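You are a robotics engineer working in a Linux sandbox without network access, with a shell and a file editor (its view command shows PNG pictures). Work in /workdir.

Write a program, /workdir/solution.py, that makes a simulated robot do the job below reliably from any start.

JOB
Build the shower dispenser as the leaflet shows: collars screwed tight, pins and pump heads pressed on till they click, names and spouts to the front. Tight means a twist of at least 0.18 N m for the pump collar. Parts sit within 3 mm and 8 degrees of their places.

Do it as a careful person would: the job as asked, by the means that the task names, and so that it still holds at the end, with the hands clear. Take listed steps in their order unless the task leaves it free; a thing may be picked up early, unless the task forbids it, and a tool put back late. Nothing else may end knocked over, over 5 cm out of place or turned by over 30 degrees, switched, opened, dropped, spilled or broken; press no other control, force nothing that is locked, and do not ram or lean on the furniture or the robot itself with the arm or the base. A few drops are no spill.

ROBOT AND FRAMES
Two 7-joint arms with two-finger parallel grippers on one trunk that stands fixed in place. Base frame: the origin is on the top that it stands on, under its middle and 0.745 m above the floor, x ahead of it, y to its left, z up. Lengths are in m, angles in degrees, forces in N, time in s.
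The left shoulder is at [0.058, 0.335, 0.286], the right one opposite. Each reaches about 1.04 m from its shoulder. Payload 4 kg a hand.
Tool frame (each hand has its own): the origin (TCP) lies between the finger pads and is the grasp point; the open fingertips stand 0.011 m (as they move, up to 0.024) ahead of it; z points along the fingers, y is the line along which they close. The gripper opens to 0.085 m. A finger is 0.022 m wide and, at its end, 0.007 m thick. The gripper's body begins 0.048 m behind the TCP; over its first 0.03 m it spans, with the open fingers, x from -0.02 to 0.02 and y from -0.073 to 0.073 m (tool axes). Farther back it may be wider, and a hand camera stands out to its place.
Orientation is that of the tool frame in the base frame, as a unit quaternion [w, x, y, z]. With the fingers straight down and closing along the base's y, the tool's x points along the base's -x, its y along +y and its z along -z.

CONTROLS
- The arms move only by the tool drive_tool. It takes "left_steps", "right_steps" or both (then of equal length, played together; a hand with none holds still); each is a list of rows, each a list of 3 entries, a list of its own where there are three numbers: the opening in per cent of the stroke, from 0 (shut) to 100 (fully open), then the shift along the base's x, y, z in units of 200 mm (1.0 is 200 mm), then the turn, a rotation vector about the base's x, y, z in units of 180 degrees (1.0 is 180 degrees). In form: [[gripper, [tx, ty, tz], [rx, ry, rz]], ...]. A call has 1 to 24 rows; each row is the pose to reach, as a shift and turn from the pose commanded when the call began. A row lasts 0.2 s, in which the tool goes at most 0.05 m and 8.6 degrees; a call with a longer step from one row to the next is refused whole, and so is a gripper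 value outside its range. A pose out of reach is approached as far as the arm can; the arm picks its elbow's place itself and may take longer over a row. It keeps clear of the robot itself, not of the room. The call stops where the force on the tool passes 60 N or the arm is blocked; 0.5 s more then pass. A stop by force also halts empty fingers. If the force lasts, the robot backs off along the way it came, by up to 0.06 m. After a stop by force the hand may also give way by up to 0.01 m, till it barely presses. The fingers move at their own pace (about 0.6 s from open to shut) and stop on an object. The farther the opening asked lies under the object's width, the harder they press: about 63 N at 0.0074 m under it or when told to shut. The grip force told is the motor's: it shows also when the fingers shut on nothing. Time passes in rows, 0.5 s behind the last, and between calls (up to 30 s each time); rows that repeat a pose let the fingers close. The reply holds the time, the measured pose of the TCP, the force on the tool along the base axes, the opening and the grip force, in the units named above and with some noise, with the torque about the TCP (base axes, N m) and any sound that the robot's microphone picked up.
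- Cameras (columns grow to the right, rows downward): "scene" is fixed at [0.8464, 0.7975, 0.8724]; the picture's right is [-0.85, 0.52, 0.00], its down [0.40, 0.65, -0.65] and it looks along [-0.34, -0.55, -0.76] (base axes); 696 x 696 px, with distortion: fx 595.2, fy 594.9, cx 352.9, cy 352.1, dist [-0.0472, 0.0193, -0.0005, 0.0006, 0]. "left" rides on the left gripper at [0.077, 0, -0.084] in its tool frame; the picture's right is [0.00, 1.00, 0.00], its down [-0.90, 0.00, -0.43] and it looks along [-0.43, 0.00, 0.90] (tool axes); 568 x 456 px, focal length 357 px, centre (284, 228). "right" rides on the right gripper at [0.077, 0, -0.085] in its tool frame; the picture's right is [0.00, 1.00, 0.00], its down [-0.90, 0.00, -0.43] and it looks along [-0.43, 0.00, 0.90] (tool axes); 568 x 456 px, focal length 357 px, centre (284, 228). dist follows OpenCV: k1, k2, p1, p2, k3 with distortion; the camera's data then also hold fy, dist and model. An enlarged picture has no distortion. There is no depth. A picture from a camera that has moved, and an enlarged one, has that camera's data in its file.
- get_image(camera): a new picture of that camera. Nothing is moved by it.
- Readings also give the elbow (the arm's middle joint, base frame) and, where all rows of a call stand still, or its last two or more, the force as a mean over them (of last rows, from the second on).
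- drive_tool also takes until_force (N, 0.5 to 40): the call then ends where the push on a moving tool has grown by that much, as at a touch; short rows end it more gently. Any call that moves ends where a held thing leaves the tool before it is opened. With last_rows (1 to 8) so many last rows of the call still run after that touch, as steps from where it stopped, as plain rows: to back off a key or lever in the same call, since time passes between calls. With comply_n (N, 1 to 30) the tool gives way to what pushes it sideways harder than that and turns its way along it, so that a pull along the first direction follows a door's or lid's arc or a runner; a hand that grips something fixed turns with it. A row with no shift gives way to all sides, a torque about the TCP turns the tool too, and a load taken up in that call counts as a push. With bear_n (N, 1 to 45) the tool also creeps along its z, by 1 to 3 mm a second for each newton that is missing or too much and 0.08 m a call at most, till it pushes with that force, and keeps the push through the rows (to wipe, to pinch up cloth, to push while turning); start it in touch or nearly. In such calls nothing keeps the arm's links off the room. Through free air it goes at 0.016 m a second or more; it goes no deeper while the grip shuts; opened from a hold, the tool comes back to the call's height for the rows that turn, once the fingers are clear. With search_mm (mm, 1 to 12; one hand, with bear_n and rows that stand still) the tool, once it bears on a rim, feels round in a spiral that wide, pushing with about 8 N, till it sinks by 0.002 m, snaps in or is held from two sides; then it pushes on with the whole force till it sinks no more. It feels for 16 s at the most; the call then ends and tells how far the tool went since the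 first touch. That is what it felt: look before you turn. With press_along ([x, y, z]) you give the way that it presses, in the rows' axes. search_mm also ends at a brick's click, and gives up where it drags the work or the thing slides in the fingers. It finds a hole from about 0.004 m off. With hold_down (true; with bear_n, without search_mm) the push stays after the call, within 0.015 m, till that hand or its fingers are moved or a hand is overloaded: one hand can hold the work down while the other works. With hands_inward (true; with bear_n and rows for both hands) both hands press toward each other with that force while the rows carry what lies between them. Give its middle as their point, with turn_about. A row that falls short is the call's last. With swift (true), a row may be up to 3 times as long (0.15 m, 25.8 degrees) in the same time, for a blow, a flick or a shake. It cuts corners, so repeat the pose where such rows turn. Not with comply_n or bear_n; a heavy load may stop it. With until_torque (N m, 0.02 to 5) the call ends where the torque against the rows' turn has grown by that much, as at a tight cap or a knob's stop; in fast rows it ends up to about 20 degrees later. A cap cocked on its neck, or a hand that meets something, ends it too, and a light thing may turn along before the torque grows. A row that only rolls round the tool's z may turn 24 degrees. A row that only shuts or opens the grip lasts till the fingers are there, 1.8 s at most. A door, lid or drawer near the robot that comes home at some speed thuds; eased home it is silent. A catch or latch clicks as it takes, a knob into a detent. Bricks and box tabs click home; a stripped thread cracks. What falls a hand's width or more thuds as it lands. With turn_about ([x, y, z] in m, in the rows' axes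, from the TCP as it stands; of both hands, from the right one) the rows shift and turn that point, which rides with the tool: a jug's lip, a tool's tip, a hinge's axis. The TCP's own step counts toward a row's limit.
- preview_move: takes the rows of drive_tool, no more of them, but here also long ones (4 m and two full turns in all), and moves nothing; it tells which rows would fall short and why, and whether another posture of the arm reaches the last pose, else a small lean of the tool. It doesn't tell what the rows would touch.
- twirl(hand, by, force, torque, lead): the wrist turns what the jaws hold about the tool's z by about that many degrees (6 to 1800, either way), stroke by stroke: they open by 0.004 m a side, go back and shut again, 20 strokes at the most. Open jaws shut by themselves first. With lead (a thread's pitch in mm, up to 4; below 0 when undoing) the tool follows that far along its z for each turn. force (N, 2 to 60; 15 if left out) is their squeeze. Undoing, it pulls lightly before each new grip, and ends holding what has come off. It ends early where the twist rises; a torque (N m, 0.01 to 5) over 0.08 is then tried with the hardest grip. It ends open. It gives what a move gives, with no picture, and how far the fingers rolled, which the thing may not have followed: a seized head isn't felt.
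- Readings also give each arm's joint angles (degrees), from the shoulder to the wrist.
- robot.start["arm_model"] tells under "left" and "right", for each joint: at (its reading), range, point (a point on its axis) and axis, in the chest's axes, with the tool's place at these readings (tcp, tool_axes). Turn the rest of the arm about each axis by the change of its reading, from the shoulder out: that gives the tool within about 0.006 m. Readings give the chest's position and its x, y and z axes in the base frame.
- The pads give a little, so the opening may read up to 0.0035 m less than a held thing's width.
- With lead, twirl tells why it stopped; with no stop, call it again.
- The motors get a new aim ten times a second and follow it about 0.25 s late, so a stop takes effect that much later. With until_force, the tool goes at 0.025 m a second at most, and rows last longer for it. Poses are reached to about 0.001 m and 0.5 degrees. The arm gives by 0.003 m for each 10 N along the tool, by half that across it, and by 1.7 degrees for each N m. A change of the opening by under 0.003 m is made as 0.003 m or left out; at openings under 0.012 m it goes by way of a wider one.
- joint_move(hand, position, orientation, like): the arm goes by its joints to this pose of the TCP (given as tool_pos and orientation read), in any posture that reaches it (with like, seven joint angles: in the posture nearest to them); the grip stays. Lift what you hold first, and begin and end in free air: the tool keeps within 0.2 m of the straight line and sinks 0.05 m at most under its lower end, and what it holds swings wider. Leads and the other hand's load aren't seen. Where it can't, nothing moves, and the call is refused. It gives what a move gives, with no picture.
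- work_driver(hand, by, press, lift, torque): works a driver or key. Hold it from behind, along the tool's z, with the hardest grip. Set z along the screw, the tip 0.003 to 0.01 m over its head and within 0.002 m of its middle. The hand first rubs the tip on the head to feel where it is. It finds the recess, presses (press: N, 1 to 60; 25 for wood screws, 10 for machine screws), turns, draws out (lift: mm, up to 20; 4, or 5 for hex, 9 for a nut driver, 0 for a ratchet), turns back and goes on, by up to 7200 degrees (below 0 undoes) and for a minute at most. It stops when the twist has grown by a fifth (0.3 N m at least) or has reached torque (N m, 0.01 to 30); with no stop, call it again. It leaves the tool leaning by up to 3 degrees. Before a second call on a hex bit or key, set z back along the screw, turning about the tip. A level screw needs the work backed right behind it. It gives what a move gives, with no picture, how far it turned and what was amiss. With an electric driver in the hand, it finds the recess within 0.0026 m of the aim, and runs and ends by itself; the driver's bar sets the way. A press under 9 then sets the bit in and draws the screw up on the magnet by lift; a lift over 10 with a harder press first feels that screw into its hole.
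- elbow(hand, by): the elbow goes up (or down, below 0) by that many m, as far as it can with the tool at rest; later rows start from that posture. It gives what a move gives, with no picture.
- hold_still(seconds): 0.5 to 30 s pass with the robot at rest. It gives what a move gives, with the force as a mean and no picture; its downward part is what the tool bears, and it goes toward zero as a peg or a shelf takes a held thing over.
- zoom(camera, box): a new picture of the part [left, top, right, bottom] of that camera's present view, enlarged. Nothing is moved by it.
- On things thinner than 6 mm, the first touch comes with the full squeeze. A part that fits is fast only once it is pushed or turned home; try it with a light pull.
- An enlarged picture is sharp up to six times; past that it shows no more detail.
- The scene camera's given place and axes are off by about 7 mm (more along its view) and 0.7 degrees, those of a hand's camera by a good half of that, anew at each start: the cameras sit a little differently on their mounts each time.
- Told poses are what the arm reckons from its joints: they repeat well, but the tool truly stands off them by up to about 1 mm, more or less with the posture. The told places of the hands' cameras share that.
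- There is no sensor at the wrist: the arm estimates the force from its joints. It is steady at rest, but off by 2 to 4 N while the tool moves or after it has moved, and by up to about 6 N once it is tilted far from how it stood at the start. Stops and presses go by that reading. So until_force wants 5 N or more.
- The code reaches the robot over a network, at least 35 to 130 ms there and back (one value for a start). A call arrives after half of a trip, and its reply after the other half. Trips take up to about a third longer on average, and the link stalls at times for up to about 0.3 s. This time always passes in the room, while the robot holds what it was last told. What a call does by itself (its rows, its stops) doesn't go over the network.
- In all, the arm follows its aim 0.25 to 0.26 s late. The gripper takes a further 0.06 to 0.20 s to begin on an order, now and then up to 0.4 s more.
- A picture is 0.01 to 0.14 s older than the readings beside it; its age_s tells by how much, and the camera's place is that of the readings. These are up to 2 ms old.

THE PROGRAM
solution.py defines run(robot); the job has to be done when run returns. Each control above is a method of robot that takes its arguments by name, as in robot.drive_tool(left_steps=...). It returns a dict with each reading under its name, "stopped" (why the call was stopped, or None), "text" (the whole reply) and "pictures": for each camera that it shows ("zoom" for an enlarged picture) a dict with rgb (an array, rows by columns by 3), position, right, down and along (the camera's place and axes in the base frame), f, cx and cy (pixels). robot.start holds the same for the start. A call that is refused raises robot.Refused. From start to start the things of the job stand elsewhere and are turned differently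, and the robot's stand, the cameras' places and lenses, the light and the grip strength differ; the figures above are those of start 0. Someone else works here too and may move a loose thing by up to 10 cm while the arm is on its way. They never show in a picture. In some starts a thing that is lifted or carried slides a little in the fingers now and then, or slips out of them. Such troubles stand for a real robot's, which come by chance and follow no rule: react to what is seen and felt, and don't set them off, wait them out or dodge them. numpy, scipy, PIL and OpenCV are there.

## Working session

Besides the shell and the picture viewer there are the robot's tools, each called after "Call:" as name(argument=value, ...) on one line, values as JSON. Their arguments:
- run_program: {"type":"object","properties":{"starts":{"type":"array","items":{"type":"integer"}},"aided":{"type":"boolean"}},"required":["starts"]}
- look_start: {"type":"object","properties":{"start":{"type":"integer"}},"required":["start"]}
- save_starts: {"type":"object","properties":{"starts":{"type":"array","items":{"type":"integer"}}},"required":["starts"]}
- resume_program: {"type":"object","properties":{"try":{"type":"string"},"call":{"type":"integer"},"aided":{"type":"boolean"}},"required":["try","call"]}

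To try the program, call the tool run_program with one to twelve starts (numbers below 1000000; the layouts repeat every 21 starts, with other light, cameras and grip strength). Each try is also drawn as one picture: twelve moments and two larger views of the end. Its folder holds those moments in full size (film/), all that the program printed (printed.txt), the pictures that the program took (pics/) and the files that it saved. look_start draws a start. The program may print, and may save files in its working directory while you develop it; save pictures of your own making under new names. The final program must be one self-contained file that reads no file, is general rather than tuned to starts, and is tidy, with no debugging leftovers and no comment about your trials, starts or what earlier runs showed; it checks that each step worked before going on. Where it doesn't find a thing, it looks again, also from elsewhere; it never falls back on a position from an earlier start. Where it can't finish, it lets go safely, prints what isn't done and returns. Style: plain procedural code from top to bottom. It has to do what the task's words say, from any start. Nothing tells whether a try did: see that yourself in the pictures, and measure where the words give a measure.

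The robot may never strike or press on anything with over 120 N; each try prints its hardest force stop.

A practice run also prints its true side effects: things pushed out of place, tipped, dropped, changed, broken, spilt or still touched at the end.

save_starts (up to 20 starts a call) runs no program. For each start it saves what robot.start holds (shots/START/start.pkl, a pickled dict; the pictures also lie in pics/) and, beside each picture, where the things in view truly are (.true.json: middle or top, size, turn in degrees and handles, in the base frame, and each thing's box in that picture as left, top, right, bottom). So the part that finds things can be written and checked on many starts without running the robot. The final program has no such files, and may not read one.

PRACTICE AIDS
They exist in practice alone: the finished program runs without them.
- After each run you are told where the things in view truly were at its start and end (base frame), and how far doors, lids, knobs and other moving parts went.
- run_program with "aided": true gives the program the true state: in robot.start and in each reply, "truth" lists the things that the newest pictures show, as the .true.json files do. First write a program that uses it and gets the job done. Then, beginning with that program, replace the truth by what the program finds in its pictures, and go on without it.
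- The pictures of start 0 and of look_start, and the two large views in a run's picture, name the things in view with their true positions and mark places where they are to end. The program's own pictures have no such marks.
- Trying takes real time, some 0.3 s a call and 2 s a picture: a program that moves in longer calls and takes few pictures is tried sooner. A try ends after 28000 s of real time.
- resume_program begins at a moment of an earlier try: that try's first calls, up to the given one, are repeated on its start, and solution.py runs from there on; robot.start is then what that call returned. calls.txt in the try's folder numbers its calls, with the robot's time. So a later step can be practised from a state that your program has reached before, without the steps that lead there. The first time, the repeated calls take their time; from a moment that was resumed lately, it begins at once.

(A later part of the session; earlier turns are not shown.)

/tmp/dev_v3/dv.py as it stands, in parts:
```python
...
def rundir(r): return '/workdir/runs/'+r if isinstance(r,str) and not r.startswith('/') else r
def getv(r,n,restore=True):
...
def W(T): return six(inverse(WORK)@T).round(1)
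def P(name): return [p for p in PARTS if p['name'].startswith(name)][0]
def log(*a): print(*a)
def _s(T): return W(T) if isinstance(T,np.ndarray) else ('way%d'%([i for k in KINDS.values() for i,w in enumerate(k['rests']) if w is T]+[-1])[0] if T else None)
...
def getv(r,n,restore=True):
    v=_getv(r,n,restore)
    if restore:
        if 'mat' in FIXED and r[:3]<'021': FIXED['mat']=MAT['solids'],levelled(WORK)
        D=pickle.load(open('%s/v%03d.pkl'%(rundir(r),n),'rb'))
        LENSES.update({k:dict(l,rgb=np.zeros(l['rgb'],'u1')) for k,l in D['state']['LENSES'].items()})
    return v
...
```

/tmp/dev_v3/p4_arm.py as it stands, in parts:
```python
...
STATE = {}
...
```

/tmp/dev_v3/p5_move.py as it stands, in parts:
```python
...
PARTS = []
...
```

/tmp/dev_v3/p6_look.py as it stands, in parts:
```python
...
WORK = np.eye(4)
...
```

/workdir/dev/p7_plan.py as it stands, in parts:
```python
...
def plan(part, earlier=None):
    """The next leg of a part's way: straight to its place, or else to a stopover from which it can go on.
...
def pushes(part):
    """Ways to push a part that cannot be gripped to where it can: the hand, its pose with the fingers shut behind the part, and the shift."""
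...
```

```bash
cd /workdir; cat dev/dv.py; cat dev/x0.py; cat dev/mkres.py; cat dev/x7.py; ls runs/032_start80 | head -20; ls runs/032_start80 | wc -l
```

```text
import re,itertools,numpy as np,cv2,pickle,glob,sys,time
from scipy.spatial.transform import Rotation
from PIL import Image
np.set_printoptions(precision=2,suppress=True,linewidth=170)
for _f in sorted(glob.glob('/workdir/dev/p[1-9]*.py')): exec(compile(open(_f).read(),_f,'exec'))
def load(d,n,ks=None):
    D=pickle.load(open(f'{d}/{n}.pkl','rb'))
    return [dict(as_view(p,D['hand']),r=D['r']) for k,p in enumerate(D['pics']) if ks is None or k in ks]
def draw(view,items,others=(),s=1):
    im=cv2.resize(view['rgb'],None,fx=s,fy=s,interpolation=cv2.INTER_CUBIC)
    for body,T in items:
        X,px,n,o,i=edge_points(view,body,T,others)
        for p,oo in zip((px+.5)*s-.5,o): cv2.circle(im,tuple(int(round(a*16)) for a in p),8,(255,255,0) if oo else (255,0,255),-1,cv2.LINE_8,4)
    return im
def mont(ims,cols,out='/workdir/m.png',scale=1):
    h=max(i.shape[0] for i in ims);w=max(i.shape[1] for i in ims)
    M=np.zeros((h*((len(ims)+cols-1)//cols),w*cols,3),'u1')
    for k,i in enumerate(ims): M[k//cols*h:k//cols*h+i.shape[0],k%cols*w:k%cols*w+i.shape[1]]=i
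    if scale!=1: M=cv2.resize(M,None,fx=scale,fy=scale,interpolation=cv2.INTER_AREA)
    Image.fromarray(M).save(out)
def six(T): return np.r_[T[:3,3],Rotation.from_matrix(T[:3,:3]).as_euler('xyz',degrees=True)]
def joint(items,reaches,eye='left',fixeye=False):
    """items: list of dict(views, make(params)->shape, par{}, free[], T, spread)"""
    for reach in reaches:
        n=6+sum(6+len(it.get('free',[])) for it in items);H=np.zeros((n,n));g=np.zeros(n);k=6;st=[]
        H[:6,:6]=np.diag(np.array([10,10,10,.02,.02,.02])**-2.)*(1e12 if fixeye else 1)
        for it in items:
            free=it.get('free',[]);par=it.get('par',{});b=it['make'](**par);T=it['T'];m=6+len(free);db=[]
            for f in free:
                for e in (.002,-.002):
                    b2=it['make'](**dict(par,**{f:par[f]+e}))
                    if len(b2['P'])==len(b['P']):break
                else: b2=b
                db.append((b2,e))
            ws=[]
            for v in it['views']:
                X,way,e,w,idx=edge_rows(v,b,T,reach,it.get('others',()))
                if not len(X):continue
                C=camera(v);wl=way@C[:3,:3]
                J=np.zeros((len(X),n));J[:,:6]=-np.c_[wl,np.cross(apply(inverse(C),X),wl)]
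                J[:,k:k+6]=np.c_[way,np.cross(X-T[:3,3],way)]
                for j,(b2,eps) in enumerate(db):
                    out=unit(X-apply(T,b['P'][idx]))
                    J[:,k+6+j]=((((b2['P']-b['P'])[idx]@T[:3,:3].T)+out*(b2['radius']-b['radius'])[idx,None])*way).sum(1)/eps
                ww=w/(.35+.5*reach)**2;H+=J.T@(J*ww[:,None]);g+=J.T@(ww*e);ws.append(np.c_[w,e])
            sp=np.array(it.get('spread',[5]*6),float);sp[3:]=np.radians(sp[3:])
            H[k:k+m,k:k+m]+=np.diag(np.r_[np.maximum(sp,1e-6),np.full(len(free),1.)]**-2);k+=m
            ws=np.vstack(ws);st.append((round(np.minimum(ws[:,0]*2.5,1).mean(),2).item(),round(np.sqrt((ws[:,0]*ws[:,1]**2).sum()/ws[:,0].sum()),3).item()))
        x=np.linalg.solve(H,g);sd=np.sqrt(np.diag(np.linalg.inv(H)));EYES[eye]=EYES.get(eye,np.eye(4))@nudge(np.eye(4),x[:6]);k=6
        for it in items:
            it['T']=nudge(it['T'],x[k:k+6]);k+=6;it['sd']={}
            for f in it.get('free',[]): it['par'][f]+=x[k];it['sd'][f]=sd[k];k+=1
    print('eye',six(EYES[eye]),st)
    for it in items: print('  ',it.get('name',''),six(it['T']),' '.join('%s=%.2f(%.2f)'%(f,it['par'][f],it['sd'][f]) for f in it.get('free',[])))
import warnings;warnings.filterwarnings('ignore')
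def rundir(r): return '/workdir/runs/'+r if isinstance(r,str) and not r.startswith('/') else r
def getv(r,n,restore=True):
    D=pickle.load(open('%s/v%03d.pkl'%(rundir(r),n),'rb'));rgb=cv2.imdecode(D['jpg'],1)
    v=dict(D['view'],rgb=rgb,like={},soft=cv2.GaussianBlur(np.sqrt(rgb.astype(np.float32)+12)*20,(0,0),0.8))
    if 'cast' not in v:
        v['cast']=0
        if CASTS.get('run')!=r:
            CASTS.clear();CASTS['run']=r
            for k in range(9,nlast(r),5):
                E=pickle.load(open('%s/v%03d.pkl'%(rundir(r),k),'rb'));white_balance(dict(E['view'],rgb=cv2.imdecode(E['jpg'],1)))
        white_balance(v)
    if restore:
        s=D['state'];EYES.clear();EYES.update(s['EYES']);FIXED.clear();FIXED.update(s['FIXED']);WORK[:]=s['WORK'];ARMS.update(s['ARMS']);STATE.update(reply=D['reply'],busy=s['busy'])
        PARTS[:]=kit()
        PARTS.extend(new_part('tube','tube','wood') for _ in s['parts'][len(PARTS):])
        for p,q in zip(PARTS,s['parts']): p.update({k:x for k,x in q.items() if k not in('place',)},rest=None if q['rest'] is None else p['rests'][min(q['rest'][0],len(p['rests'])-1)] if q['rest'] else p['anyhow'])
    return v
def nlast(r): return len(glob.glob(rundir(r)+'/v*.pkl'))
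def W(T): return six(inverse(WORK)@T).round(1)
def P(name): return [p for p in PARTS if p['name'].startswith(name)][0]
def log(*a): print(*a)
def _s(T): return W(T) if isinstance(T,np.ndarray) else ('way%d'%([i for k in KINDS.values() for i,w in enumerate(k['rests']) if w is T]+[-1])[0] if T else None)
_getv=getv
def getv(r,n,restore=True):
    v=_getv(r,n,restore)
    if restore:
        if 'mat' in FIXED and r[:3]<'021': FIXED['mat']=MAT['solids'],levelled(WORK)
        D=pickle.load(open('%s/v%03d.pkl'%(rundir(r),n),'rb'))
        LENSES.update({k:dict(l,rgb=np.zeros(l['rgb'],'u1')) for k,l in D['state']['LENSES'].items()})
    return v
def due(part): return True
import ast
def setcall(r,n):
    b=re.search(r'\n%d \w+ \{.*?(?=\n\d+ [a-z_]+ \{)'%n,open(rundir(r)+'/texts.txt').read(),re.S)[0]
    STATE['reply']=dict(STATE['reply'],**{k:ast.literal_eval(x) for k,x in re.findall(r'\n((?:left|right)_[a-z_ ]+): (.*)',b)})
STATE.update(bumps=0,give_up=1e9)
import pickle as _pk,time as _tm,sys as _sys,traceback as _tb
import warnings;warnings.filterwarnings('ignore')
np.set_printoptions(precision=2,suppress=True,linewidth=170)
_LOG=open('log.txt','w');_TXT=open('texts.txt','w');_N=dict(calls=0,pic=0,depth=0)
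def six(T): return np.r_[T[:3,3],Rotation.from_matrix(T[:3,:3]).as_euler('xyz',degrees=True)]
def log(*a): print('%4d %6.1f'%(_N['calls'],STATE['reply']['time_s']),' '*_N['depth'],*a,file=_LOG,flush=True)
def _s(v):
    if isinstance(v,dict) and 'by_holder' in v: return 'way%d'%([i for k in KINDS.values() for i,w in enumerate(k['rests']) if w is v]+[-1])[0]
    if isinstance(v,dict) and 'across' in v: return 'leg'
    if isinstance(v,dict): return v.get('name') or ('{'+','.join('%s:%s'%(k,_s(x)) for k,x in v.items() if k not in('body','holder','solids'))+'}' if 'P' not in v else 'body')
    if isinstance(v,np.ndarray) and v.shape==(4,4): return 'W'+str(six(inverse(WORK)@v).round(1))
    if isinstance(v,np.ndarray) and v.size>12: return 'arr%s'%(v.shape,)
    if isinstance(v,list) and len(v)>5: return 'list'
    if isinstance(v,(tuple,list)): return '('+','.join(_s(x) for x in v[:6])+')'
    if isinstance(v,float): return '%.2f'%v
    return str(v)
def _trace(name):
    f=globals()[name]
    def g(*a,**k):
        t=_tm.process_time();_N['depth']+=1
        try: r=f(*a,**k)
        finally: _N['depth']-=1
        log(name,' '.join(_s(x) for x in a),'->',_s(r),'cpu%.1f'%(_tm.process_time()-t));return r
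    globals()[name]=g
_command=command
def _track(old,new,name):
    h=STATE['busy'];Tn=tool(h);To=_N.get('tool',Tn);_N['tool']=Tn;w=width(h)
    for t in new:
        c=np.array(t['centre'])*1000;same=[o for o in old if o['name']==t['name']]
        if not same or any(np.linalg.norm(np.array(o['centre'])*1000-c)<1.8 and abs(o['tilt']-t['tilt'])<3 for o in same): continue
        gone=[o for o in same if not any(n['name']==t['name'] and np.linalg.norm(np.array(o['centre'])-n['centre'])<.0018 and abs(o['tilt']-n['tilt'])<3 for n in new)]
        if not gone: continue
        o=min(gone,key=lambda o:np.linalg.norm(np.array(o['centre'])*1000-c));b=np.array(o['centre'])*1000
        rel=apply(inverse(Tn),c)-apply(inverse(To),b)
        if np.linalg.norm(rel)<2 and np.linalg.norm(Tn[:3,3]-c)<100: continue
        if name=='zoom' and np.linalg.norm(b-c)>110: continue
        log('MOVED',name,t['name'],apply(inverse(WORK),b).round(),'->',apply(inverse(WORK),c).round(),'tilt',o['tilt'],t['tilt'],'yaw',o['yaw'],t['yaw'],'in tool',rel.round(),'dist %.0f'%np.linalg.norm(Tn[:3,3]-c))
def command(name,**k):
    _N['calls']+=1
    try: r=_command(name,**k)
    except STATE['robot'].Refused as e: log('REFUSED',name,e);raise
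    extra={a:b for a,b in r.items() if not a.startswith(('left_','right_','chest')) and a not in('text','pictures','time_s','truth') and b}
    h=STATE['busy']
    if name not in('zoom',): print(_N['calls'],name,{a:b for a,b in k.items() if 'steps' not in a},r['text'],file=_TXT,flush=True)
    extra={a:(b[:110] if isinstance(b,str) else b) for a,b in extra.items() if 'joints allow' not in a and 'so far' not in a and not a.startswith('stopped in')}
    if extra and name!='zoom': log('##',name,extra,r[h+'_ft_force'],r[h+'_gripper_width'],r[h+'_gripper_force'])
    if r.get('truth'): _track(_N.get('truth') or [],r['truth'],name);_N['truth']=r['truth']
    return r
_snap=snap
def snap(*a):
    v=_snap(*a);_N['pic']+=1;v['id']=_N['pic']
    _pk.dump(dict(view={k:x for k,x in v.items() if k not in('soft','rgb','like')},jpg=cv2.imencode('.jpg',v['rgb'],[1,96,cv2.IMWRITE_JPEG_SAMPLING_FACTOR,cv2.IMWRITE_JPEG_SAMPLING_FACTOR_444])[1],call=_N['calls'],truth=_N.get('truth'),state=_state(),reply={k:x for k,x in STATE['reply'].items() if k!='pictures'}),open('v%03d.pkl'%v['id'],'wb'))
    log('snap',v['name'],'#%d'%v['id'],'f%.0f'%v['f']);return v
def _state():
    return dict(CASTS={k:list(c) for k,c in CASTS.items()},EYES=dict(EYES),FIXED=dict(FIXED),WORK=WORK.copy(),ARMS={h:dict(a) for h,a in ARMS.items()},busy=STATE['busy'],LENSES={n:dict(l,rgb=l['rgb'].shape,soft=None) for n,l in LENSES.items()},parts=[dict({k:x for k,x in p.items() if k not in KINDS[p['kind']] and k not in('rest','onto')},rest=None if p['rest'] is None else [i for i,w in enumerate(p['rests']) if w is p['rest']]) for p in PARTS])
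_N['truth']=None
def _parts():
    for p in PARTS: log(p['name'],_s(p['pose']),[i for i,w in enumerate(p['rests']) if w is p['rest']],p['done'])

def restore(robot,blob):
    import base64,zlib
    s=_pk.loads(zlib.decompress(base64.b64decode(blob)))
    CASTS.update(s.get('CASTS',{}));EYES.update(s['EYES']);FIXED.update(s['FIXED']);WORK[:]=s['WORK'];set_base(WORK.copy());ARMS.update(s['ARMS']);STATE.update(robot=robot,reply=robot.start,busy=s['busy'],steady=False,clicks=0,bumps=0,give_up=_tm.process_time()+900)
    LENSES.update({n:dict(l,rgb=np.zeros(l['rgb'],'u1')) for n,l in s['LENSES'].items()});_N['calls']=s['call']
    PARTS[:]=kit();PARTS.extend(new_part('tube','tube','wood') for _ in s['parts'][len(PARTS):])
    for p,q in zip(PARTS,s['parts']): p.update({k:x for k,x in q.items() if k!='place'},rest=None if q['rest'] is None else p['rests'][q['rest'][0]] if q['rest'] else p['anyhow'])
def P(name): return [p for p in PARTS if p['name'].startswith(name)][0]
def feel(h,tag=''):
    r=STATE['reply'];log('feel',tag,six(inverse(WORK)@tool(h))[:3],'aim',six(inverse(WORK)@ARMS[h]['aim'])[:3],r[h+'_ft_force'],r[h+'_moment'],r[h+'_gripper_width'],r[h+'_gripper_force'])
for _n in 'calibrate travel look_from find_workplace recognise recognise_anyhow seek survey inspect find take put look_in_hand choose_goal feel_round push_home press tighten come_upright make_room get_ready'.split(): _trace(_n)
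_plan=plan
def plan(p,e=None):
    t=_tm.process_time();l=_plan(p,e)
    log('plan',p['name'],l and (l['hand'],'%.1f'%l['cost'],l['opening'],_s(p['pose']@l['G']),_s(l['goal']['pose']@l['G']),'%.1f'%l['height'],bool(l['goal']['way'])),'cpu%.1f'%(_tm.process_time()-t));return l
_sb=sight_base
def sight_base(*a):
    W=WORK.copy();_sb(*a);log('base',six(inverse(W)@WORK).round(1))
_fp=fit_part
def fit_part(p):
    if p is PARTS[0]: log(six(WORK),six(EYES['left']),six(EYES['right']));_parts()
    log('=====',p['name']);r=_fp(p);log('done' if r else 'FAILED',p['name'],_s(p['pose']));return r
_TR=dict(bottle='refill bottle',plate='name plate',pump='dosing pump',bar='locking bar',trough='drip trough',grid='drip grid',collar='pump collar',head='pump head')
_seen=set()
def _truth():
    for t in _N.get('truth') or []:
        c=np.array(t['centre'])*1000;mine=[p for p in PARTS if _TR.get(p['kind'])==t['name']]
        d=[np.linalg.norm(apply(p['pose'] if p['pose'] is not None else tool(STATE['busy'])@p['grip'],(p['body']['lo']+p['body']['hi'])/2)-c) for p in mine if p['pose'] is not None or p['grip'] is not None]
        key=(t['name'],tuple((c/8).round()))
        if min(d,default=99)>8 and key not in _seen and _N.get('ready'): _seen.add(key);log('TRUTH unknown',t['name'],apply(inverse(WORK),c).round(),t['yaw'],t['tilt'],'off %.0f'%min(d,default=99))
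_snap2=snap
def snap(*a):
    v=_snap2(*a);_truth();return v
_gr=get_ready
def get_ready(r):
    x=_gr(r);_N['ready']=1;return x
_run=run
def run(robot):
    try: _run(robot)
    except Exception: log(_tb.format_exc());raise
    finally: log('END cpu',_tm.process_time())
    snap('scene',around(BASE,WORK,30))
"""mkres.py run view -> dev/xs.py with the state at the hold_still before that view; prints the call to resume at"""
exec(open('/workdir/dev/dv.py').read())
import base64,zlib,json
r,k=sys.argv[1],int(sys.argv[2]);D=pickle.load(open('%s/v%03d.pkl'%(rundir(r),k),'rb'));s=D['state']
if 'LENSES' not in s:
    s['LENSES']={}
    for n in('scene','left','right'):
        p=json.load(open('%s/pics/000_%s.json'%(rundir(r),n)));p['rgb']=np.array(Image.open('%s/pics/000_%s.png'%(rundir(r),n)))[...,:3]
        l=as_view(p,n);s['LENSES'][n]=dict(l,rgb=l['rgb'].shape,soft=None)
calls=[l.split() for l in open(rundir(r)+'/calls.txt')];calls={int(c[0]):c[3] for c in calls if c[0].isdigit()}
c=D['call']
while calls[c]=='zoom': c-=1
s['call']=c;print('resume at',r,c,calls[c])
open('/workdir/dev/xs.py','w').write('BLOB=%r\n'%base64.b64encode(zlib.compress(pickle.dumps(s),9)).decode())
def run(robot):
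    restore(robot,BLOB);_N['ready']=1
    p=P('drip grid');p['done']=fasten(p) or fit_part(p);log('result',p['done'])
    for h in HANDS: park(h)
    snap('scene',around(BASE,WORK,30))
    print(p['done'])
calls.txt
film
film.png
log.txt
pics
printed.txt
solution.py
texts.txt
v001.pkl
v002.pkl
v003.pkl
v004.pkl
v005.pkl
v006.pkl
v007.pkl
v008.pkl
v009.pkl
v010.pkl
v011.pkl
v012.pkl
331
```

```bash
cd /workdir; cat dev/p8_work.py
```

```text
# ---------------------------------------------------------------- picking up

def step_aside(hand, part):
    """Move the hand a little to the side for a second view of a part, to the dispenser's front if it can. Tells whether there was room."""
    start, world, options = ARMS[hand]['aim'], obstacles(hand), []
    for rank, (x, y) in enumerate(((60, 0), (40, 0), (-45, 0), (0, 45), (0, -45))):
        T = shift(*WORK[:3, :3] @ [x, y, 12]) @ start
        view = dict(LENSES[hand], told=T @ MOUNT, blockers=[(fingers(width(hand)), T)])
        options.append((0.08 * rank - min(share_shown(view, part['body'], part['pose'], standing(part)), 0.7), T))
    for _, T in sorted(options, key=first):
        q = settle(hand, joints(hand)[None], T)[0]
        if len(postures(hand, T)[0]) and room(hand, q) > 8 and way_room(hand, joints(hand), q, hand_cloud(width(hand))[::3], world) > 8:
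            return not glide(hand, T)
    return False


def locate(part, views, pose, shifts, slack):
    """Fit a part freely to the views, from the best of the shifts from a pose. Gives how well it agrees, and the pose."""
    others, body, best = standing(part), part['body'], (0.0, None)
    scores = np.mean([scan(view, body, pose, shifts, slack, others) for view in views], 0) - 0.004 / slack * np.linalg.norm(shifts * [1, 1, 0.2], axis=1)
    for _ in range(3):
        start = shifts[scores.argmax()]
        scores[np.linalg.norm(shifts - start, axis=1) < 4 * slack] = -1
        T = fit([(view, body) for view in views], shift(*start) @ pose, (2, 2, 3, 3, 3, 4), slack * np.array([3, 2.4, 2]), others)[0]
        T = fit([(view, body) for view in views], T, (2, 2, 3, 3, 3, 4), (1, 0.7, 0.5, 0.4, 0.3), others)[0]
        colour = 'paper' if part['colour'] == 'black' else part['colour']
        score = np.average([agreement(view, body, colour, T, others) for view in views], weights=[share_shown(view, body, T, others) + 0.05 for view in views])
        if score > best[0] + 0.02:
            best = score, T
    return best


def measure(part, hand, least=LIKELY):
    """Look from two sides at a part that is in the dispenser and note its pose. Tells whether it was seen there."""
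    wide, views = snap(hand, around(BASE, WORK)), [snap(hand, around(part['body'], part['pose'], 15))]
    if step_aside(hand, part):
        views.append(snap(hand, around(part['body'], part['pose'], 15)))
    sight_base([wide] + views)
    pose, near, heights = part['pose'], np.arange(-2, 2.1, 0.5), np.arange(-2, min(part['entry'], 30) + 3) - offset(part)[2]
    found = [locate(part, views, pose, lattice(near, near, heights), 0.5)]
    if found[0][0] < CERTAIN:
        found.append(locate(part, views, pose, lattice(range(-10, 11, 2), range(-44, 45, 2), heights[::2]) @ WORK[:3, :3].T, 1.2))
    if found[0][0] < PLAIN + 0.08 * part['covers']:
        shifts = lattice((-1, 0, 1), range(-8, 9), heights) @ WORK[:3, :3].T
        found += [locate(part, views, tipped(part, pose, 'x', tilt), shifts, 0.8) for tilt in part['tilts']]
    score, T = max(found, key=lambda pair: pair[0] + (0.015 if part['covers'] else 0.05) * (pair is found[0]))
    log('measured', _s(T), score)
    if score > least:
        put_down(part, None, T, views[-1])
    return score > least


def examine(part, hand, view, way, T):
    """Look at a loose part from a second side too, and see whether it lies otherwise than at T. Gives how well it agrees, the way and the pose."""
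    here, core, views = ARMS[hand]['aim'], where(part), [view]
    if step_aside(hand, part):
        views.append(snap(hand, around(part['body'], part['pose'], 22)))
        glide(hand, here)
    best = noted = weigh(views, part, way, T)
    for view in views:
        best = max(best, weigh(views, part, *recognise(part, view, core, 12)[1:]), key=first)
    for view in views:
        if 0.25 < best[0] < PLAIN:
            aslant = weigh(views, part, *recognise_anyhow(part, view, core)[1:])
            if aslant[0] > best[0] and max(gap(aslant[2], best[2])) > 4:
                best = max(aslant, weigh(views, part, *recognise(part, view, apply(aslant[2], part['core']), 12)[1:]), key=first)
    log('examined', noted[0], best[0], _s(best[1]), _s(best[2]))
    return best if best[0] > noted[0] + 0.04 else noted


def inspect(part, hand):
    """Look at a part from where the hand stands and note how it lies. Tells whether it is where it was thought to be."""
    way, core, score = part['rest'], where(part), 0.0
    if way:
        view, others = snap(hand, around(part['body'], part['pose'], 22)), standing(part)
        score, T = refine_anyhow(view, part, part['pose'], others) if way is part['anyhow'] else refine(view, part, way, part['pose'], others)
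        log('inspected', score, _s(way), _s(T))
        if score < PLAIN or part['lost_near'] is not None:
            score, way, T = examine(part, hand, view, way, T)
    else:
        here = ARMS[hand]['aim']
        seen = measure(part, hand)
        glide(hand, here)
        if seen:
            return True
    if score < CERTAIN:
        lose(part, core if part['lost_near'] is None else part['lost_near'])
        part['mistaken'].append(core)
        if seek(part, snap(hand), np.vstack([tiles(core, 1), over_dispenser()]), max(score + 0.05, SURE), True):
            if score < DOUBTFUL or np.linalg.norm(where(part) - core) > 10:
                return False
        if score < DOUBTFUL:
            return False
        part['mistaken'].pop()
    put_down(part, way, T, view)
    return True


def lose(part, near):
    part.update(pose=None, grip=None, lost_near=np.array([near[0], near[1], MAT_TOP]))


def review(part, hand):
    """Look at the loose things round a part, and search for those that are gone. Tells whether the hand has stayed where it was."""
    view, gone = snap(hand), []
    for other in PARTS:
        way, T = other['rest'], other['pose']
        if T is None and (part['kind'], other['kind']) == ('pin', 'tube'):
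            seek(other, view, tiles(where(part), 1))
        if other is not part and way and way is not other['anyhow'] and T is not None and np.linalg.norm(where(other) - where(part)) < 170:
            others = standing(other)
            if share_shown(view, way['body'], T, others) > 0.75:
                score, T = refine(view, other, way, T, others)
                log('review', other['name'], score, gap(T, other['pose'])) if score < 0.75 else 0
                if score > CERTAIN:
                    put_down(other, way, T)
                elif score < 0.35 and not other['done']:
                    lose(other, where(other))
                    gone.append(other)
    gone = [other for other in gone if not seek(other, view, tiles(other['lost_near'], 1))]
    if gone:
        survey(gone)
    return not gone


def hopeful():
    """Whether it is worth going on: the part at hand has not used up its time for thought, and the arms have not run into things."""
    return time.process_time() < STATE['give_up'] and STATE['bumps'] < 2


def find(part):
    """Look for a part that is not where it was: with the scene camera, then from above."""
    lost, view = part['lost_near'] is not None, overview()
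    if any(seek(part, view, spots, SURE, lost) for spots in regions(lost)):
        return True
    part['lost_near'] = part['lost_near'] if lost else WORK[:3, 3].copy()
    stations = apply(WORK, [(x, y, 0) for x, y in ((50, 0), (50, -250), (50, 250), (-90, 0), (-90, -300), (-90, 300), (50, -480), (50, 480))])
    stations = sorted([part['lost_near'], *stations], key=lambda station: np.linalg.norm(station - part['lost_near']))
    for (skip, least, anyhow), station in itertools.product(((0, SURE, lost), (4, DOUBTFUL, True)), stations):
        hand = hopeful() and look_from(station, 380, skip)
        if hand:
            view = snap(hand)
            if any(seek(part, view, spots[np.linalg.norm(spots - station, axis=1) < 340], least, anyhow) for spots in regions(anyhow)):
                return True
    return False


def back_off(hand):
    """Draw the hand back along its fingers."""
    T = ARMS[hand]['aim']
    return glide(hand, T @ shift(0, 0, -20), 10) or glide(hand, T @ shift(0, 0, -HOVER))


def come_over(part):
    """Plan a part's next leg, and bring the hand over the part till a close look bears the plan out. Gives the leg, or None."""
    seen, leg, before, looks = False, None, None, 0
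    for _ in range(24):
        if not hopeful() or part['pose'] is None and not find(part):
            return None
        leg, before = plan(part, leg if leg and max(gap(before, part['pose'])) < 20 else None), part['pose']
        if leg is None:
            hand = looks < 2 and look_from(where(part), 220, 3 * looks, part)
            if not hand:
                return None
            seen = inspect(part, hand) and review(part, hand)
            looks += seen
            continue
        hand, hover = leg['hand'], part['pose'] @ leg['G'] @ shift(0, 0, -HOVER)
        far, turned = gap(tool(hand), hover)
        if seen and far < 15 and turned < 12:
            return leg
        open_to(hand, leg['opening'])
        arrived = use(hand) and travel(hand, hover)
        if not arrived:
            part['failed'] += [(hand, part['pose'] @ leg['G'])] * 3
        seen = arrived and inspect(part, hand) and review(part, hand)
    return None


def holding(part, leg):
    return max(leg['across'] - part['squeeze'], 0) + 1 < width(leg['hand']) < leg['across'] + 3.5


def still_there(part, hand):
    """Whether a last look from close by shows a part where it was noted."""
    way, others = part['rest'], standing(part)
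    body, colour = (way['body'], colour_of(part, way)) if way else (part['body'], 'paper')
    view = snap(hand, around(part['body'], part['pose'], 15))
    T = fit([(view, body)], part['pose'], (1.5, 1.5, 1, 1, 1, 1.5), (1.5, 1, 0.7, 0.5), others)[0]
    score, shown = agreement(view, body, colour, T, others), share_shown(view, body, T, others)
    log('last look', score, shown, gap(T, part['pose']))
    return score > 0.5 or shown < 0.15


def take(part, leg):
    """Grip a part and lift it. Tells whether the hand got hold of it."""
    hand, hold = leg['hand'], part['pose'] @ leg['G']
    open_to(hand, leg['opening'])
    if not glide(hand, hold @ shift(0, 0, -30), 20, until_force=10) and (mishaps(part, hand, hold) > 4 or still_there(part, hand)):
        glide(hand, hold, 4.5, until_force=7)
    missed = apply(inverse(hold), tool(hand)[:3, 3])
    if missed[2] > -1.5:
        set_opening(hand, leg['across'] - part['squeeze'])
        if holding(part, leg):
            T, lift = ARMS[hand]['aim'], lift_height(part)
            part.update(grip=shift(-missed[0], 0, -missed[2]) @ inverse(leg['G']), pose=None, mistaken=[])
            glide(hand, raised(T, 12), 6) or glide(hand, raised(T, lift), 25)
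            return True
        set_opening(hand, leg['opening'])
    part['failed'].append((hand, hold))
    glide(hand, hold @ shift(0, 0, -HOVER), 15)
    return False


# ---------------------------------------------------------------- putting down

def held(part, view):
    return view['tool'] @ part['grip']


def look_in_hand(part, view):
    """See how a part sits in the fingers. Tells whether it is there."""
    body, axes, expected = part['body'], view['tool'], held(part, view)
    T = fit([(view, body)], expected, (1.5, 0.3, 0.5, 0.7, 1.5, 1), (1.5, 1.2, 0.8, 0.5, 0.3, 0.3), axes=axes)[0]
    score = agreement(view, body, part['colour'], T)
    if score < SURE or gap(T, expected)[0] > 1.5:
        reach = 8 + int(0.3 * np.abs(apply(part['grip'], corners(body))[:, 0]).max())
        shifts = lattice(range(-reach, reach + 1), [0], range(-10, 15)) @ axes[:3, :3].T
        pivot = axes @ shift(0, 0, 14)
        turned = [pivot @ turn('y', tilt) @ inverse(pivot) @ expected for tilt in range(-48, 49, 3)]
        scores = np.array([scan(view, body, U, shifts, 0.8) for U in turned]) - 0.04 / reach * np.linalg.norm(shifts, axis=1)
        for row in np.argsort(-scores.max(1))[:4]:
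            U = shift(*shifts[scores[row].argmax()]) @ turned[row]
            U = fit([(view, body)], U, (3, 0.3, 3, 0.7, 4, 1), (1.5, 1.2, 0.8, 0.5, 0.3, 0.3), axes=axes)[0]
            agrees = agreement(view, body, part['colour'], U) - 0.03
            if agrees > score:
                score, T = agrees, U
    if score > 0.4:
        part['grip'] = inverse(axes) @ T
    return score > 0.4


def sight_base(views, in_hand=()):
    """Note the pose of the dispenser, with all that sits in it, as a hand's camera sees it, unless too little of it shows."""
    others = [thing for thing in standing() if thing is not FIXED['base']] + list(in_hand)
    if max(len(edge_points(view, BASE, WORK, others)[0]) for view in views) < 100:
        return
    level, shifts = levelled(WORK), 0.5 * lattice(range(-7, 8), range(-7, 8), [0])
    scores = np.mean([scan(view, BASE, level, shifts, 0.5, others) for view in views], 0) - 0.01 * np.linalg.norm(shifts, axis=1)
    T = fit([(view, BASE) for view in views], shift(*shifts[scores.argmax()]) @ level, (3, 3, 1.5, 0.15, 0.15, 1), (1.2, 1, 0.8, 0.6, 0.5, 0.4), others)[0]
    for part in PARTS:
        if part['pose'] is not None and part['rest'] is None:
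            part['pose'] = T @ inverse(WORK) @ part['pose']
    set_base(T)


def sight_place(part, hand):
    """Look at a held part and at its place. Gives how the place is shifted by the part under it, or None if the held part is not seen."""
    below, mouth = part['onto'], raised(WORK @ part['place'], min(part['entry'], 30))
    wide = snap(hand, around(BASE, WORK))
    close = snap(hand, np.vstack([around(part['body'], tool(hand) @ part['grip']), around(part['body'], mouth)]))
    if not look_in_hand(part, close):
        return None
    in_hand = [(part['body']['solids'], held(part, close))]
    sight_base([wide, close], in_hand)
    if not below:
        return np.eye(4)
    others, top = standing(below) + in_hand, [0, 0, below['body']['hi'][2]]
    if not part['covers']:
        T = align(close, below['body'], below['pose'], 0.3, others=others)
        below['pose'] = fit([(close, below['body'])], T, (2, 2, 0.1, 0.2, 0.2, 0.5), (1, 0.7, 0.5, 0.4, 0.3), others)[0]
    return shift(*(apply(below['pose'], top) - apply(WORK @ below['place'], top))[:2], 0)


def as_it_hangs(part, world):
    """Goals on the mat for a held part, with the fingers straight down however it may sit in them."""
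    for spot, yaw in itertools.product(free_spots(world), range(0, 360, 60)):
        T = turn('z', yaw) @ DOWN @ part['grip']
        under = np.r_[apply(T, part['core'])[:2], placed(part_cloud(part), [T])[:, 2].min()]
        yield dict(pose=shift(*spot - under) @ T, way=part['anyhow'], entry=10, drop=30)


def choose_goal(part, leg, keep=True):
    """Keep a leg's goal if the part can go there as it now sits in the fingers, or else choose another. Tells whether there is one."""
    PLANNED.clear()
    world, G = surroundings(part), inverse(part['grip'])
    home = goals_at(part, WORK @ part['place']) * (keep and not leg['goal']['way'])
    stops = (goal for T, way in stopovers(part, world) for goal in goals_at(part, T, way))
    for goals in ([leg['goal']] * keep, home, stops, as_it_hangs(part, world)):
        best = np.inf
        for goal in sorted(goals, key=lambda goal: (goal['pose'] @ G)[2, 2]):
            lean = angle((goal['pose'] @ G)[:3, 2], [0, 0, -1])
            if lean < 77 and lean / 20 + 0.5 < best:
                cost, height = landing(part, leg['hand'], G, leg['across'], goal, world)
                if cost + lean / 20 < best:
                    best, choice = cost + lean / 20, dict(goal=goal, height=height)
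        if best < np.inf:
            leg.update(choice)
            return True
    return False


def feel_round(hand):
    """Feel round for the way in, from where a held part bears on a rim."""
    drive(hand, [ARMS[hand]['aim']] * 2, bear_n=10, search_mm=3, press_along=[0, 0, -1])
    ARMS[hand]['aim'] = tool(hand)


def push_home(hand, most):
    """Push straight down from a touch, harder and harder up to most newtons. Tells whether a click was heard."""
    start, clicks = tool(hand), STATE['clicks']
    for _ in range(16):
        lacking = most - STATE['reply'][hand + '_ft_force'][2]
        if lacking < 0 or STATE['clicks'] > clicks or tool(hand)[2, 3] < start[2, 3] - 18:
            break
        drift = (tool(hand) - start)[:2, 3]
        if glide(hand, shift(*-0.6 * drift, -np.clip(0.3 * lacking, 1.5, 4)) @ ARMS[hand]['aim']):
            break
    glide(hand, frame(np.r_[start[:2, 3], tool(hand)[2, 3]], start[:3, :3]))
    return STATE['clicks'] > clicks


def lower(part, leg, T, attempt):
    """Lower a held part till the tool is at T or the part stops. Tells whether it may be let go there."""
    hand, goal = leg['hand'], leg['goal']
    most = leg['height'] + 10 if goal['way'] else goal['drop'] + 1
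    if glide(hand, raised(T, goal['entry'] + 6), 5, until_force=7) and tool(hand)[2, 3] > T[2, 3] + goal['entry'] + 8:
        return False
    glide(hand, raised(T, leg['height']), 4, until_force=7)
    if not goal['way'] and holding(part, leg):
        if tool(hand)[2, 3] - T[2, 3] > most + 5 * (part['kind'] == 'pin' and not attempt):
            feel_round(hand)
            most = most if part['rests_at'] else 4
        if part['clicks'] and tool(hand)[2, 3] - T[2, 3] < part['caught']:
            part['fast'] = push_home(hand, 50 if T[2, 2] < -0.95 else 14)
    short = tool(hand)[2, 3] - T[2, 3]
    log('short', short)
    if short < leg['height'] - 1 and not part['clicks']:
        glide(hand, raised(ARMS[hand]['aim'], leg['height'] - short))
    return part['fast'] or holding(part, leg) and short < most


def let_go(part, leg):
    set_opening(leg['hand'], leg['across'] + LET_GO)
    near = tool(leg['hand'])[:3, 3]
    back_off(leg['hand'])
    lose(part, near)


def put(part, leg):
    """Carry a held part to its leg's goal, or else to a stopover, and let it go there. Tells whether that was done."""
    hand, tries = leg['hand'], 0
    for _ in range(10):
        goal = leg['goal']
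        arrived = holding(part, leg) and travel(hand, raised(goal['pose'] @ inverse(part['grip']), goal['entry'] + 30), part)
        if not holding(part, leg):
            return False
        if arrived and not goal['way']:
            error = sight_place(part, hand)
        else:
            error = np.eye(4) if look_in_hand(part, snap(hand, around(part['body'], tool(hand) @ part['grip'], 15))) else None
        if not choose_goal(part, leg, tries < 4):
            return False
        if arrived and (error is not None or goal['way']) and leg['goal'] is goal:
            there = goal['pose'] if goal['way'] else error @ goal['pose']
            T = there @ inverse(part['grip'])
            T[:2, 3] -= part['aim_back'] * T[:2, 0]
            if lower(part, leg, T, tries):
                let_go(part, leg)
                if goal['way'] is not part['anyhow']:
                    put_down(part, goal['way'], there)
                return True
            glide(hand, raised(T, goal['entry'] + 30), 15)
            if goal['way'] and holding(part, leg):
                BLOCKED_SPOTS.append(apply(there, part['core']))
                tries = 3
        tries = 0 if tries == 4 else tries + 1
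    return False


# ---------------------------------------------------------------- checking and fastening

def offset(part):
    """How far a part is off its place, in the work frame."""
    return apply(inverse(WORK) @ part['pose'], part['core']) - apply(part['place'], part['core'])


def askew(part):
    """By how many degrees a part is turned or tilted from its place."""
    T = inverse(WORK) @ part['pose']
    turned = abs(wrap(heading(T[:, 0]) * part['turns'])) / max(part['turns'], 1)
    return max(turned, angle(T[:3, 2], [0, 0, 1]))


def seated(part):
    """Whether a part sits in its place, or as far in as it goes before it is pressed or screwed home."""
    if part['pose'] is None or part['rest']:
        return False
    aside, high, slack = np.linalg.norm(offset(part)[:2]), offset(part)[2], 1.5 * bool(part['onto'] or part['fast'])
    proud = part['rests_at'] + 4.5 if part['rests_at'] and not part['fast'] else 0
    return aside < 2.7 + 2.5 * slack and askew(part) < 6 + slack and high < part['play'] + proud


def come_upright(part, tips, opening):
    """Bring a hand with its fingers straight down over a part in the dispenser, and look at the part.

    Gives the hand and the pose that has the fingertips on the part's axis at the height tips over the mat, or None.
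    """
    world, options = surroundings(part), []
    for hand, yaw in itertools.product(HANDS, range(0, 360, 30)):
        T = WORK @ shift(*part['place'][:2, 3], tips + fingertip(opening)) @ turn('z', yaw) @ DOWN
        if hand_room(T, opening - 2, opening, world) > 0.5:
            cost = max(arm_cost(raised(T, up), hand, world) for up in (0, HOVER))
            options.append((cost + (hand != STATE['busy']) + gap(tool(hand), T)[1] / 200, hand, T))
    for cost, hand, T in sorted(options, key=first)[:3]:
        open_to(hand, opening)
        if cost < np.inf and use(hand) and travel(hand, raised(T, HOVER)) and measure(part, hand):
            if not seated(part):
                return None
            top = apply(part['pose'], [0, 0, part['body']['hi'][2]])
            T = frame(np.r_[top[:2], WORK[2, 3] + tips + fingertip(opening)], T[:3, :3])
            glide(hand, raised(T, HOVER - 15))
            return hand, T
    return None


def press(part):
    """Press a pin or a head home with the shut fingertips."""
    stance = come_upright(part, part['place'][2, 3] + part['body']['hi'][2], 0)
    if stance:
        hand, T = stance
        glide(hand, raised(T, offset(part)[2] + 8), 15)
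        glide(hand, raised(T, -3), 4, until_force=7)
        part['fast'] = push_home(hand, 52) or tool(hand)[2, 3] < T[2, 3] + 1.5
        back_off(hand)


TWIST, LEAST_TWIST = 0.3, 0.23
PITCH = 3.0
SWEEP = 120


def roll_to(hand, place, wrist):
    """Roll the upright tool till its last joint stands at the angle wrist, and bring it to the place."""
    start, by = ARMS[hand]['aim'], wrist - ARMS[hand]['sense'][6] * joints(hand)[6]
    count = int(abs(by) / 7) + 1
    shares = (np.arange(count) + 1) / count
    upright = (turn('z', heading(start[:, 0]) + 180) @ DOWN)[:3, :3]
    drive(hand, [frame(start[:3, 3] + k * (place - start[:3, 3]), upright) @ turn('z', k * by) for k in shares])


def tighten(part):
    """Screw a collar down till the twist has risen to TWIST, in strokes that keep the wrist far from its limits."""
    stance = come_upright(part, 108.7, 42)
    if stance:
        hand, T = stance
        high = offset(part)[2]
        roll_to(hand, ARMS[hand]['aim'][:3, 3], -SWEEP / 2)
        if not glide(hand, raised(frame(T[:3, 3], ARMS[hand]['aim'][:3, :3]), np.clip(high - 3, 0, 4)), 8, until_force=10):
            for _ in range(13):
                stopped = command('twirl', hand=hand, by=SWEEP, force=20, torque=TWIST, lead=PITCH)['stopped']
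                ARMS[hand].update(aim=tool(hand), opening=width(hand))
                log('stroke', joints(hand), six(inverse(WORK) @ tool(hand)))
                if stopped:
                    slips_at = re.search(r'about ([0-9.]+) N m', stopped)
                    part['fast'] = 'torque asked' in stopped or bool(slips_at) and float(slips_at[1]) >= LEAST_TWIST
                    break
                high -= PITCH * SWEEP / 360
                roll_to(hand, raised(T, np.clip(high - 3, 0, 4))[:3, 3], -SWEEP / 2)
        back_off(hand)
```

```bash
cd /workdir; cat > /tmp/t8.py <<'EOF'
exec(open('/workdir/dev/dv.py').read())
def view_at(r,call):
    best=None
    for line in open(rundir(r)+'/log.txt'):
        m=re.match(r'\s*(\d+)\s+\S+\s+snap \w+ #(\d+)',line)
        if m and int(m[1])<=call: best=int(m[2])
    return best
import sys
for r,call in (('032_start80',762),('022_start16',436),('022_start17',573),('022_start5',776),('020_start5',785)):
    print(r,view_at(r,call))
EOF
python /tmp/t8.py; tail -40 runs/032_start80/log.txt | cut -c1-200
```

```text
032_start80 290
022_start16 129
022_start17 185
022_start5 237
020_start5 226
 849 1437.7   recognise locking bar left [606.98 207.9   21.68] 12 -> (0.52,way0,W[121.6  -0.4  10.1   0.1  -0.1  -0.3]) cpu1.0
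 849 1437.7   recognise_anyhow locking bar left [606.98 207.9   21.68] -> (0.74,way-1,W[ 123.1   -7.8    7.8 -179.5   -4.9   -0. ]) cpu7.4
 849 1437.7   recognise_anyhow locking bar left [606.98 207.9   21.68] -> (0.75,way-1,W[123.6  -1.8  10.  179.8  12.1 179.9]) cpu8.0
 849 1437.7   examined 0.7526045594955795 0.7526045594955795 way-1 W[123.9  -2.6   4.5   0.2 -18.7  -0. ]
 851 1457.0   snap left #314 f357
 851 1457.0   seek locking bar left arr(15, 3) 0.80 True -> False cpu0.0
 851 1457.0  inspect locking bar left -> True cpu18.7
 852 1457.0  snap left #315 f357
 852 1457.0  plan locking bar None cpu0.3
 855 1461.4   travel left W[ 106.4   25.5  117.6 -179.9  -25.5  -60.1] -> True cpu0.0
 855 1461.4  look_from [607.02 206.52  19.27] 220 3 locking bar -> left cpu0.2
 857 1462.4   snap left #316 f357
 857 1462.4   inspected 0.53255676054101 way-1 W[123.6  -3.1   6.2   2.4  -5.4   0. ]
 860 1465.0   snap left #317 f368
 861 1466.0   recognise locking bar left [607.02 206.52  19.27] 12 -> (0.73,way0,W[122.8  -1.6   9.9   0.1  -0.1   0. ]) cpu0.8
 861 1466.0   recognise locking bar left [607.02 206.52  19.27] 12 -> (0.68,way0,W[123.3  -1.   10.    0.1  -0.1  -0. ]) cpu0.9
 861 1466.0   recognise_anyhow locking bar left [607.02 206.52  19.27] -> (0.73,way-1,W[ 123.1   -2.4   10.7 -178.3   -5.2    0.1]) cpu8.0
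 861 1466.0   recognise locking bar left [607.37 206.2   21.  ] 12 -> (0.72,way0,W[122.7  -1.8   9.9   0.1  -0.1   0.1]) cpu0.9
 861 1466.0   recognise_anyhow locking bar left [607.02 206.52  19.27] -> (0.74,way-1,W[123.2  -1.9  10.3 179.4  11.5 179.8]) cpu7.5
 861 1466.0   examined 0.6848669673992853 0.773714121523106 way-1 W[ 122.9   -3.1   12.  -177.7   -5.9    0. ]
 863 1486.2   snap left #318 f357
 863 1486.2   seek locking bar left arr(15, 3) 0.82 True -> False cpu0.0
 863 1486.2  inspect locking bar left -> True cpu19.5
 864 1486.2  snap left #319 f357
 864 1486.2  plan locking bar ('left', '4.7', 46.0, 'W[ 121.3   -3.7   28.2 -174.1    2.3  -89.7]', 'W[   0.    -0.   111.3 -180.     0.   -90. ]', '0.0', False) cpu0.1
 868 1491.8  travel left W[ 114.    -6.5   97.8 -174.1    2.3  -89.7] -> True cpu0.0
 870 1492.9   snap left #320 f370
 870 1492.9   inspected 0.8043550938697059 way-1 W[123.5  -0.    5.9  -1.1 -12.    0.1]
 873 1495.2   snap left #321 f380
 874 1496.3   recognise locking bar left [607.37 206.2   21.  ] 12 -> (0.66,way1,W[123.6   2.6   0.2   0.1  -0.1   0.4]) cpu0.9
 874 1496.3   recognise locking bar left [607.37 206.2   21.  ] 12 -> (0.64,way0,W[122.7  -3.8  10.    0.1  -0.    0. ]) cpu0.8
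 874 1496.3   examined 0.8849597356589007 0.8849597356589007 way-1 W[123.7  -1.    5.6  -0.1 -19.    0. ]
 874 1496.3  inspect locking bar left -> True cpu2.5
 876 1499.5  snap left #322 f357
 876 1499.5  plan locking bar None cpu1.0
 876 1499.5  make_room locking bar -> False cpu0.0
 876 1499.5  FAILED locking bar W[123.7  -1.    5.6  -0.1 -19.    0. ]
 879 1506.8  travel left W[-308.1  440.   418.1  180.    -0.1   69.9] -> True cpu0.0
 879 1506.8  END cpu 654.3947066
 881 1507.8  snap scene #323 f2622
```

```bash
cd /workdir; cat > /tmp/t8.py <<'EOF'
exec(open('/workdir/dev/dv.py').read())
import sys
def show(p):
    STATE['give_up']=1e9
    print('pose',W(p['pose']),_s(p['rest']))
    t=time.time();l=plan(p)
    print('plan',l and (l['hand'],'%.1f'%l['cost'],l['opening'],W(p['pose']@l['G']),W(l['goal']['pose']@l['G']),bool(l['goal']['way'])),'%.1fs'%(time.time()-t))
    t=time.time()
    for h,T,M in itertools.islice(pushes(p),3): print('push',h,W(T),(WORK[:3,:3].T@M[:3,3]).round(1),'%.1fs'%(time.time()-t))
    print('pushes %.1fs'%(time.time()-t))
for r,n,name in (('032_start80',322,'locking bar'),('032_start80',315,'locking bar'),('032_start80',290,'locking bar'),('022_start16',129,'locking bar'),('022_start17',185,'locking bar'),('022_start5',237,'pump of the orange'),('020_start5',226,'locking bar')):
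    print('=====',r,n)
    try:
        getv(r,n)
        try: p=P(name)
        except Exception: print([q['name'] for q in PARTS]);continue
        if p['pose'] is None: print('no pose');continue
        show(p)
    except Exception as e:
        import traceback;traceback.print_exc()
EOF
timeout 550 python /tmp/t8.py
```

```text
===== 032_start80 322
pose [123.7  -1.    5.6  -0.1 -19.    0. ] way-1
plan ('left', '14.9', 42.0, array([ 119. ,   -1. ,   27.3, -169. ,   -0.1,  -90. ]), array([  2.7,   0. , 111.1, 172. ,   0. , -90. ]), False) 1.4s
pushes 2.3s
===== 032_start80 315
pose [123.9  -2.6   4.5   0.2 -18.7  -0. ] way-1
plan ('left', '16.2', 42.0, array([ 119. ,   -2.7,   28.1, -169.3,    0.2,  -90. ]), array([  2.9,  -0. , 113. , 172. ,   0. , -90. ]), False) 0.9s
pushes 2.3s
===== 032_start80 290
pose [123.6  -1.4   6.6  -0.4 -19.6   0.1] way-1
plan ('left', '14.4', 42.0, array([ 118.8,   -1.3,   28.3, -168.4,   -0.4,  -90. ]), array([  2.7,   0. , 111.1, 172. ,   0. , -90. ]), False) 1.3s
pushes 27.1s
===== 022_start16 129
pose [113.2  -0.2   9.2 179.1 -11.8 179.7] way-1
plan None 0.2s
pushes 2.9s
===== 022_start17 185
pose [ 178.9    2.2   12.  -176.3    0.5   10.7] way-1
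plan None 0.2s
pushes 1.8s
===== 022_start5 237
pose [-122.1  203.1   -1.6    0.9   85.6   98.8] way1
plan None 2.0s
pushes 2.8s
===== 020_start5 226
pose [116.8  -0.5  -0.5   0.1  -0.1 179.5] way1
plan None 2.0s
push left [ 116.8 -127.4   24.4  180.    -0.1  -90. ] [-0.  54.  -0.1] 11.1s
push left [ 116.8  126.5   24.  -180.     0.1   90. ] [ -0.  -54.    0.1] 12.4s
push left [ 116.8 -127.4   24.4  180.    -0.1  -90. ] [-0.  94.  -0.1] 13.4s
pushes 13.4s
```

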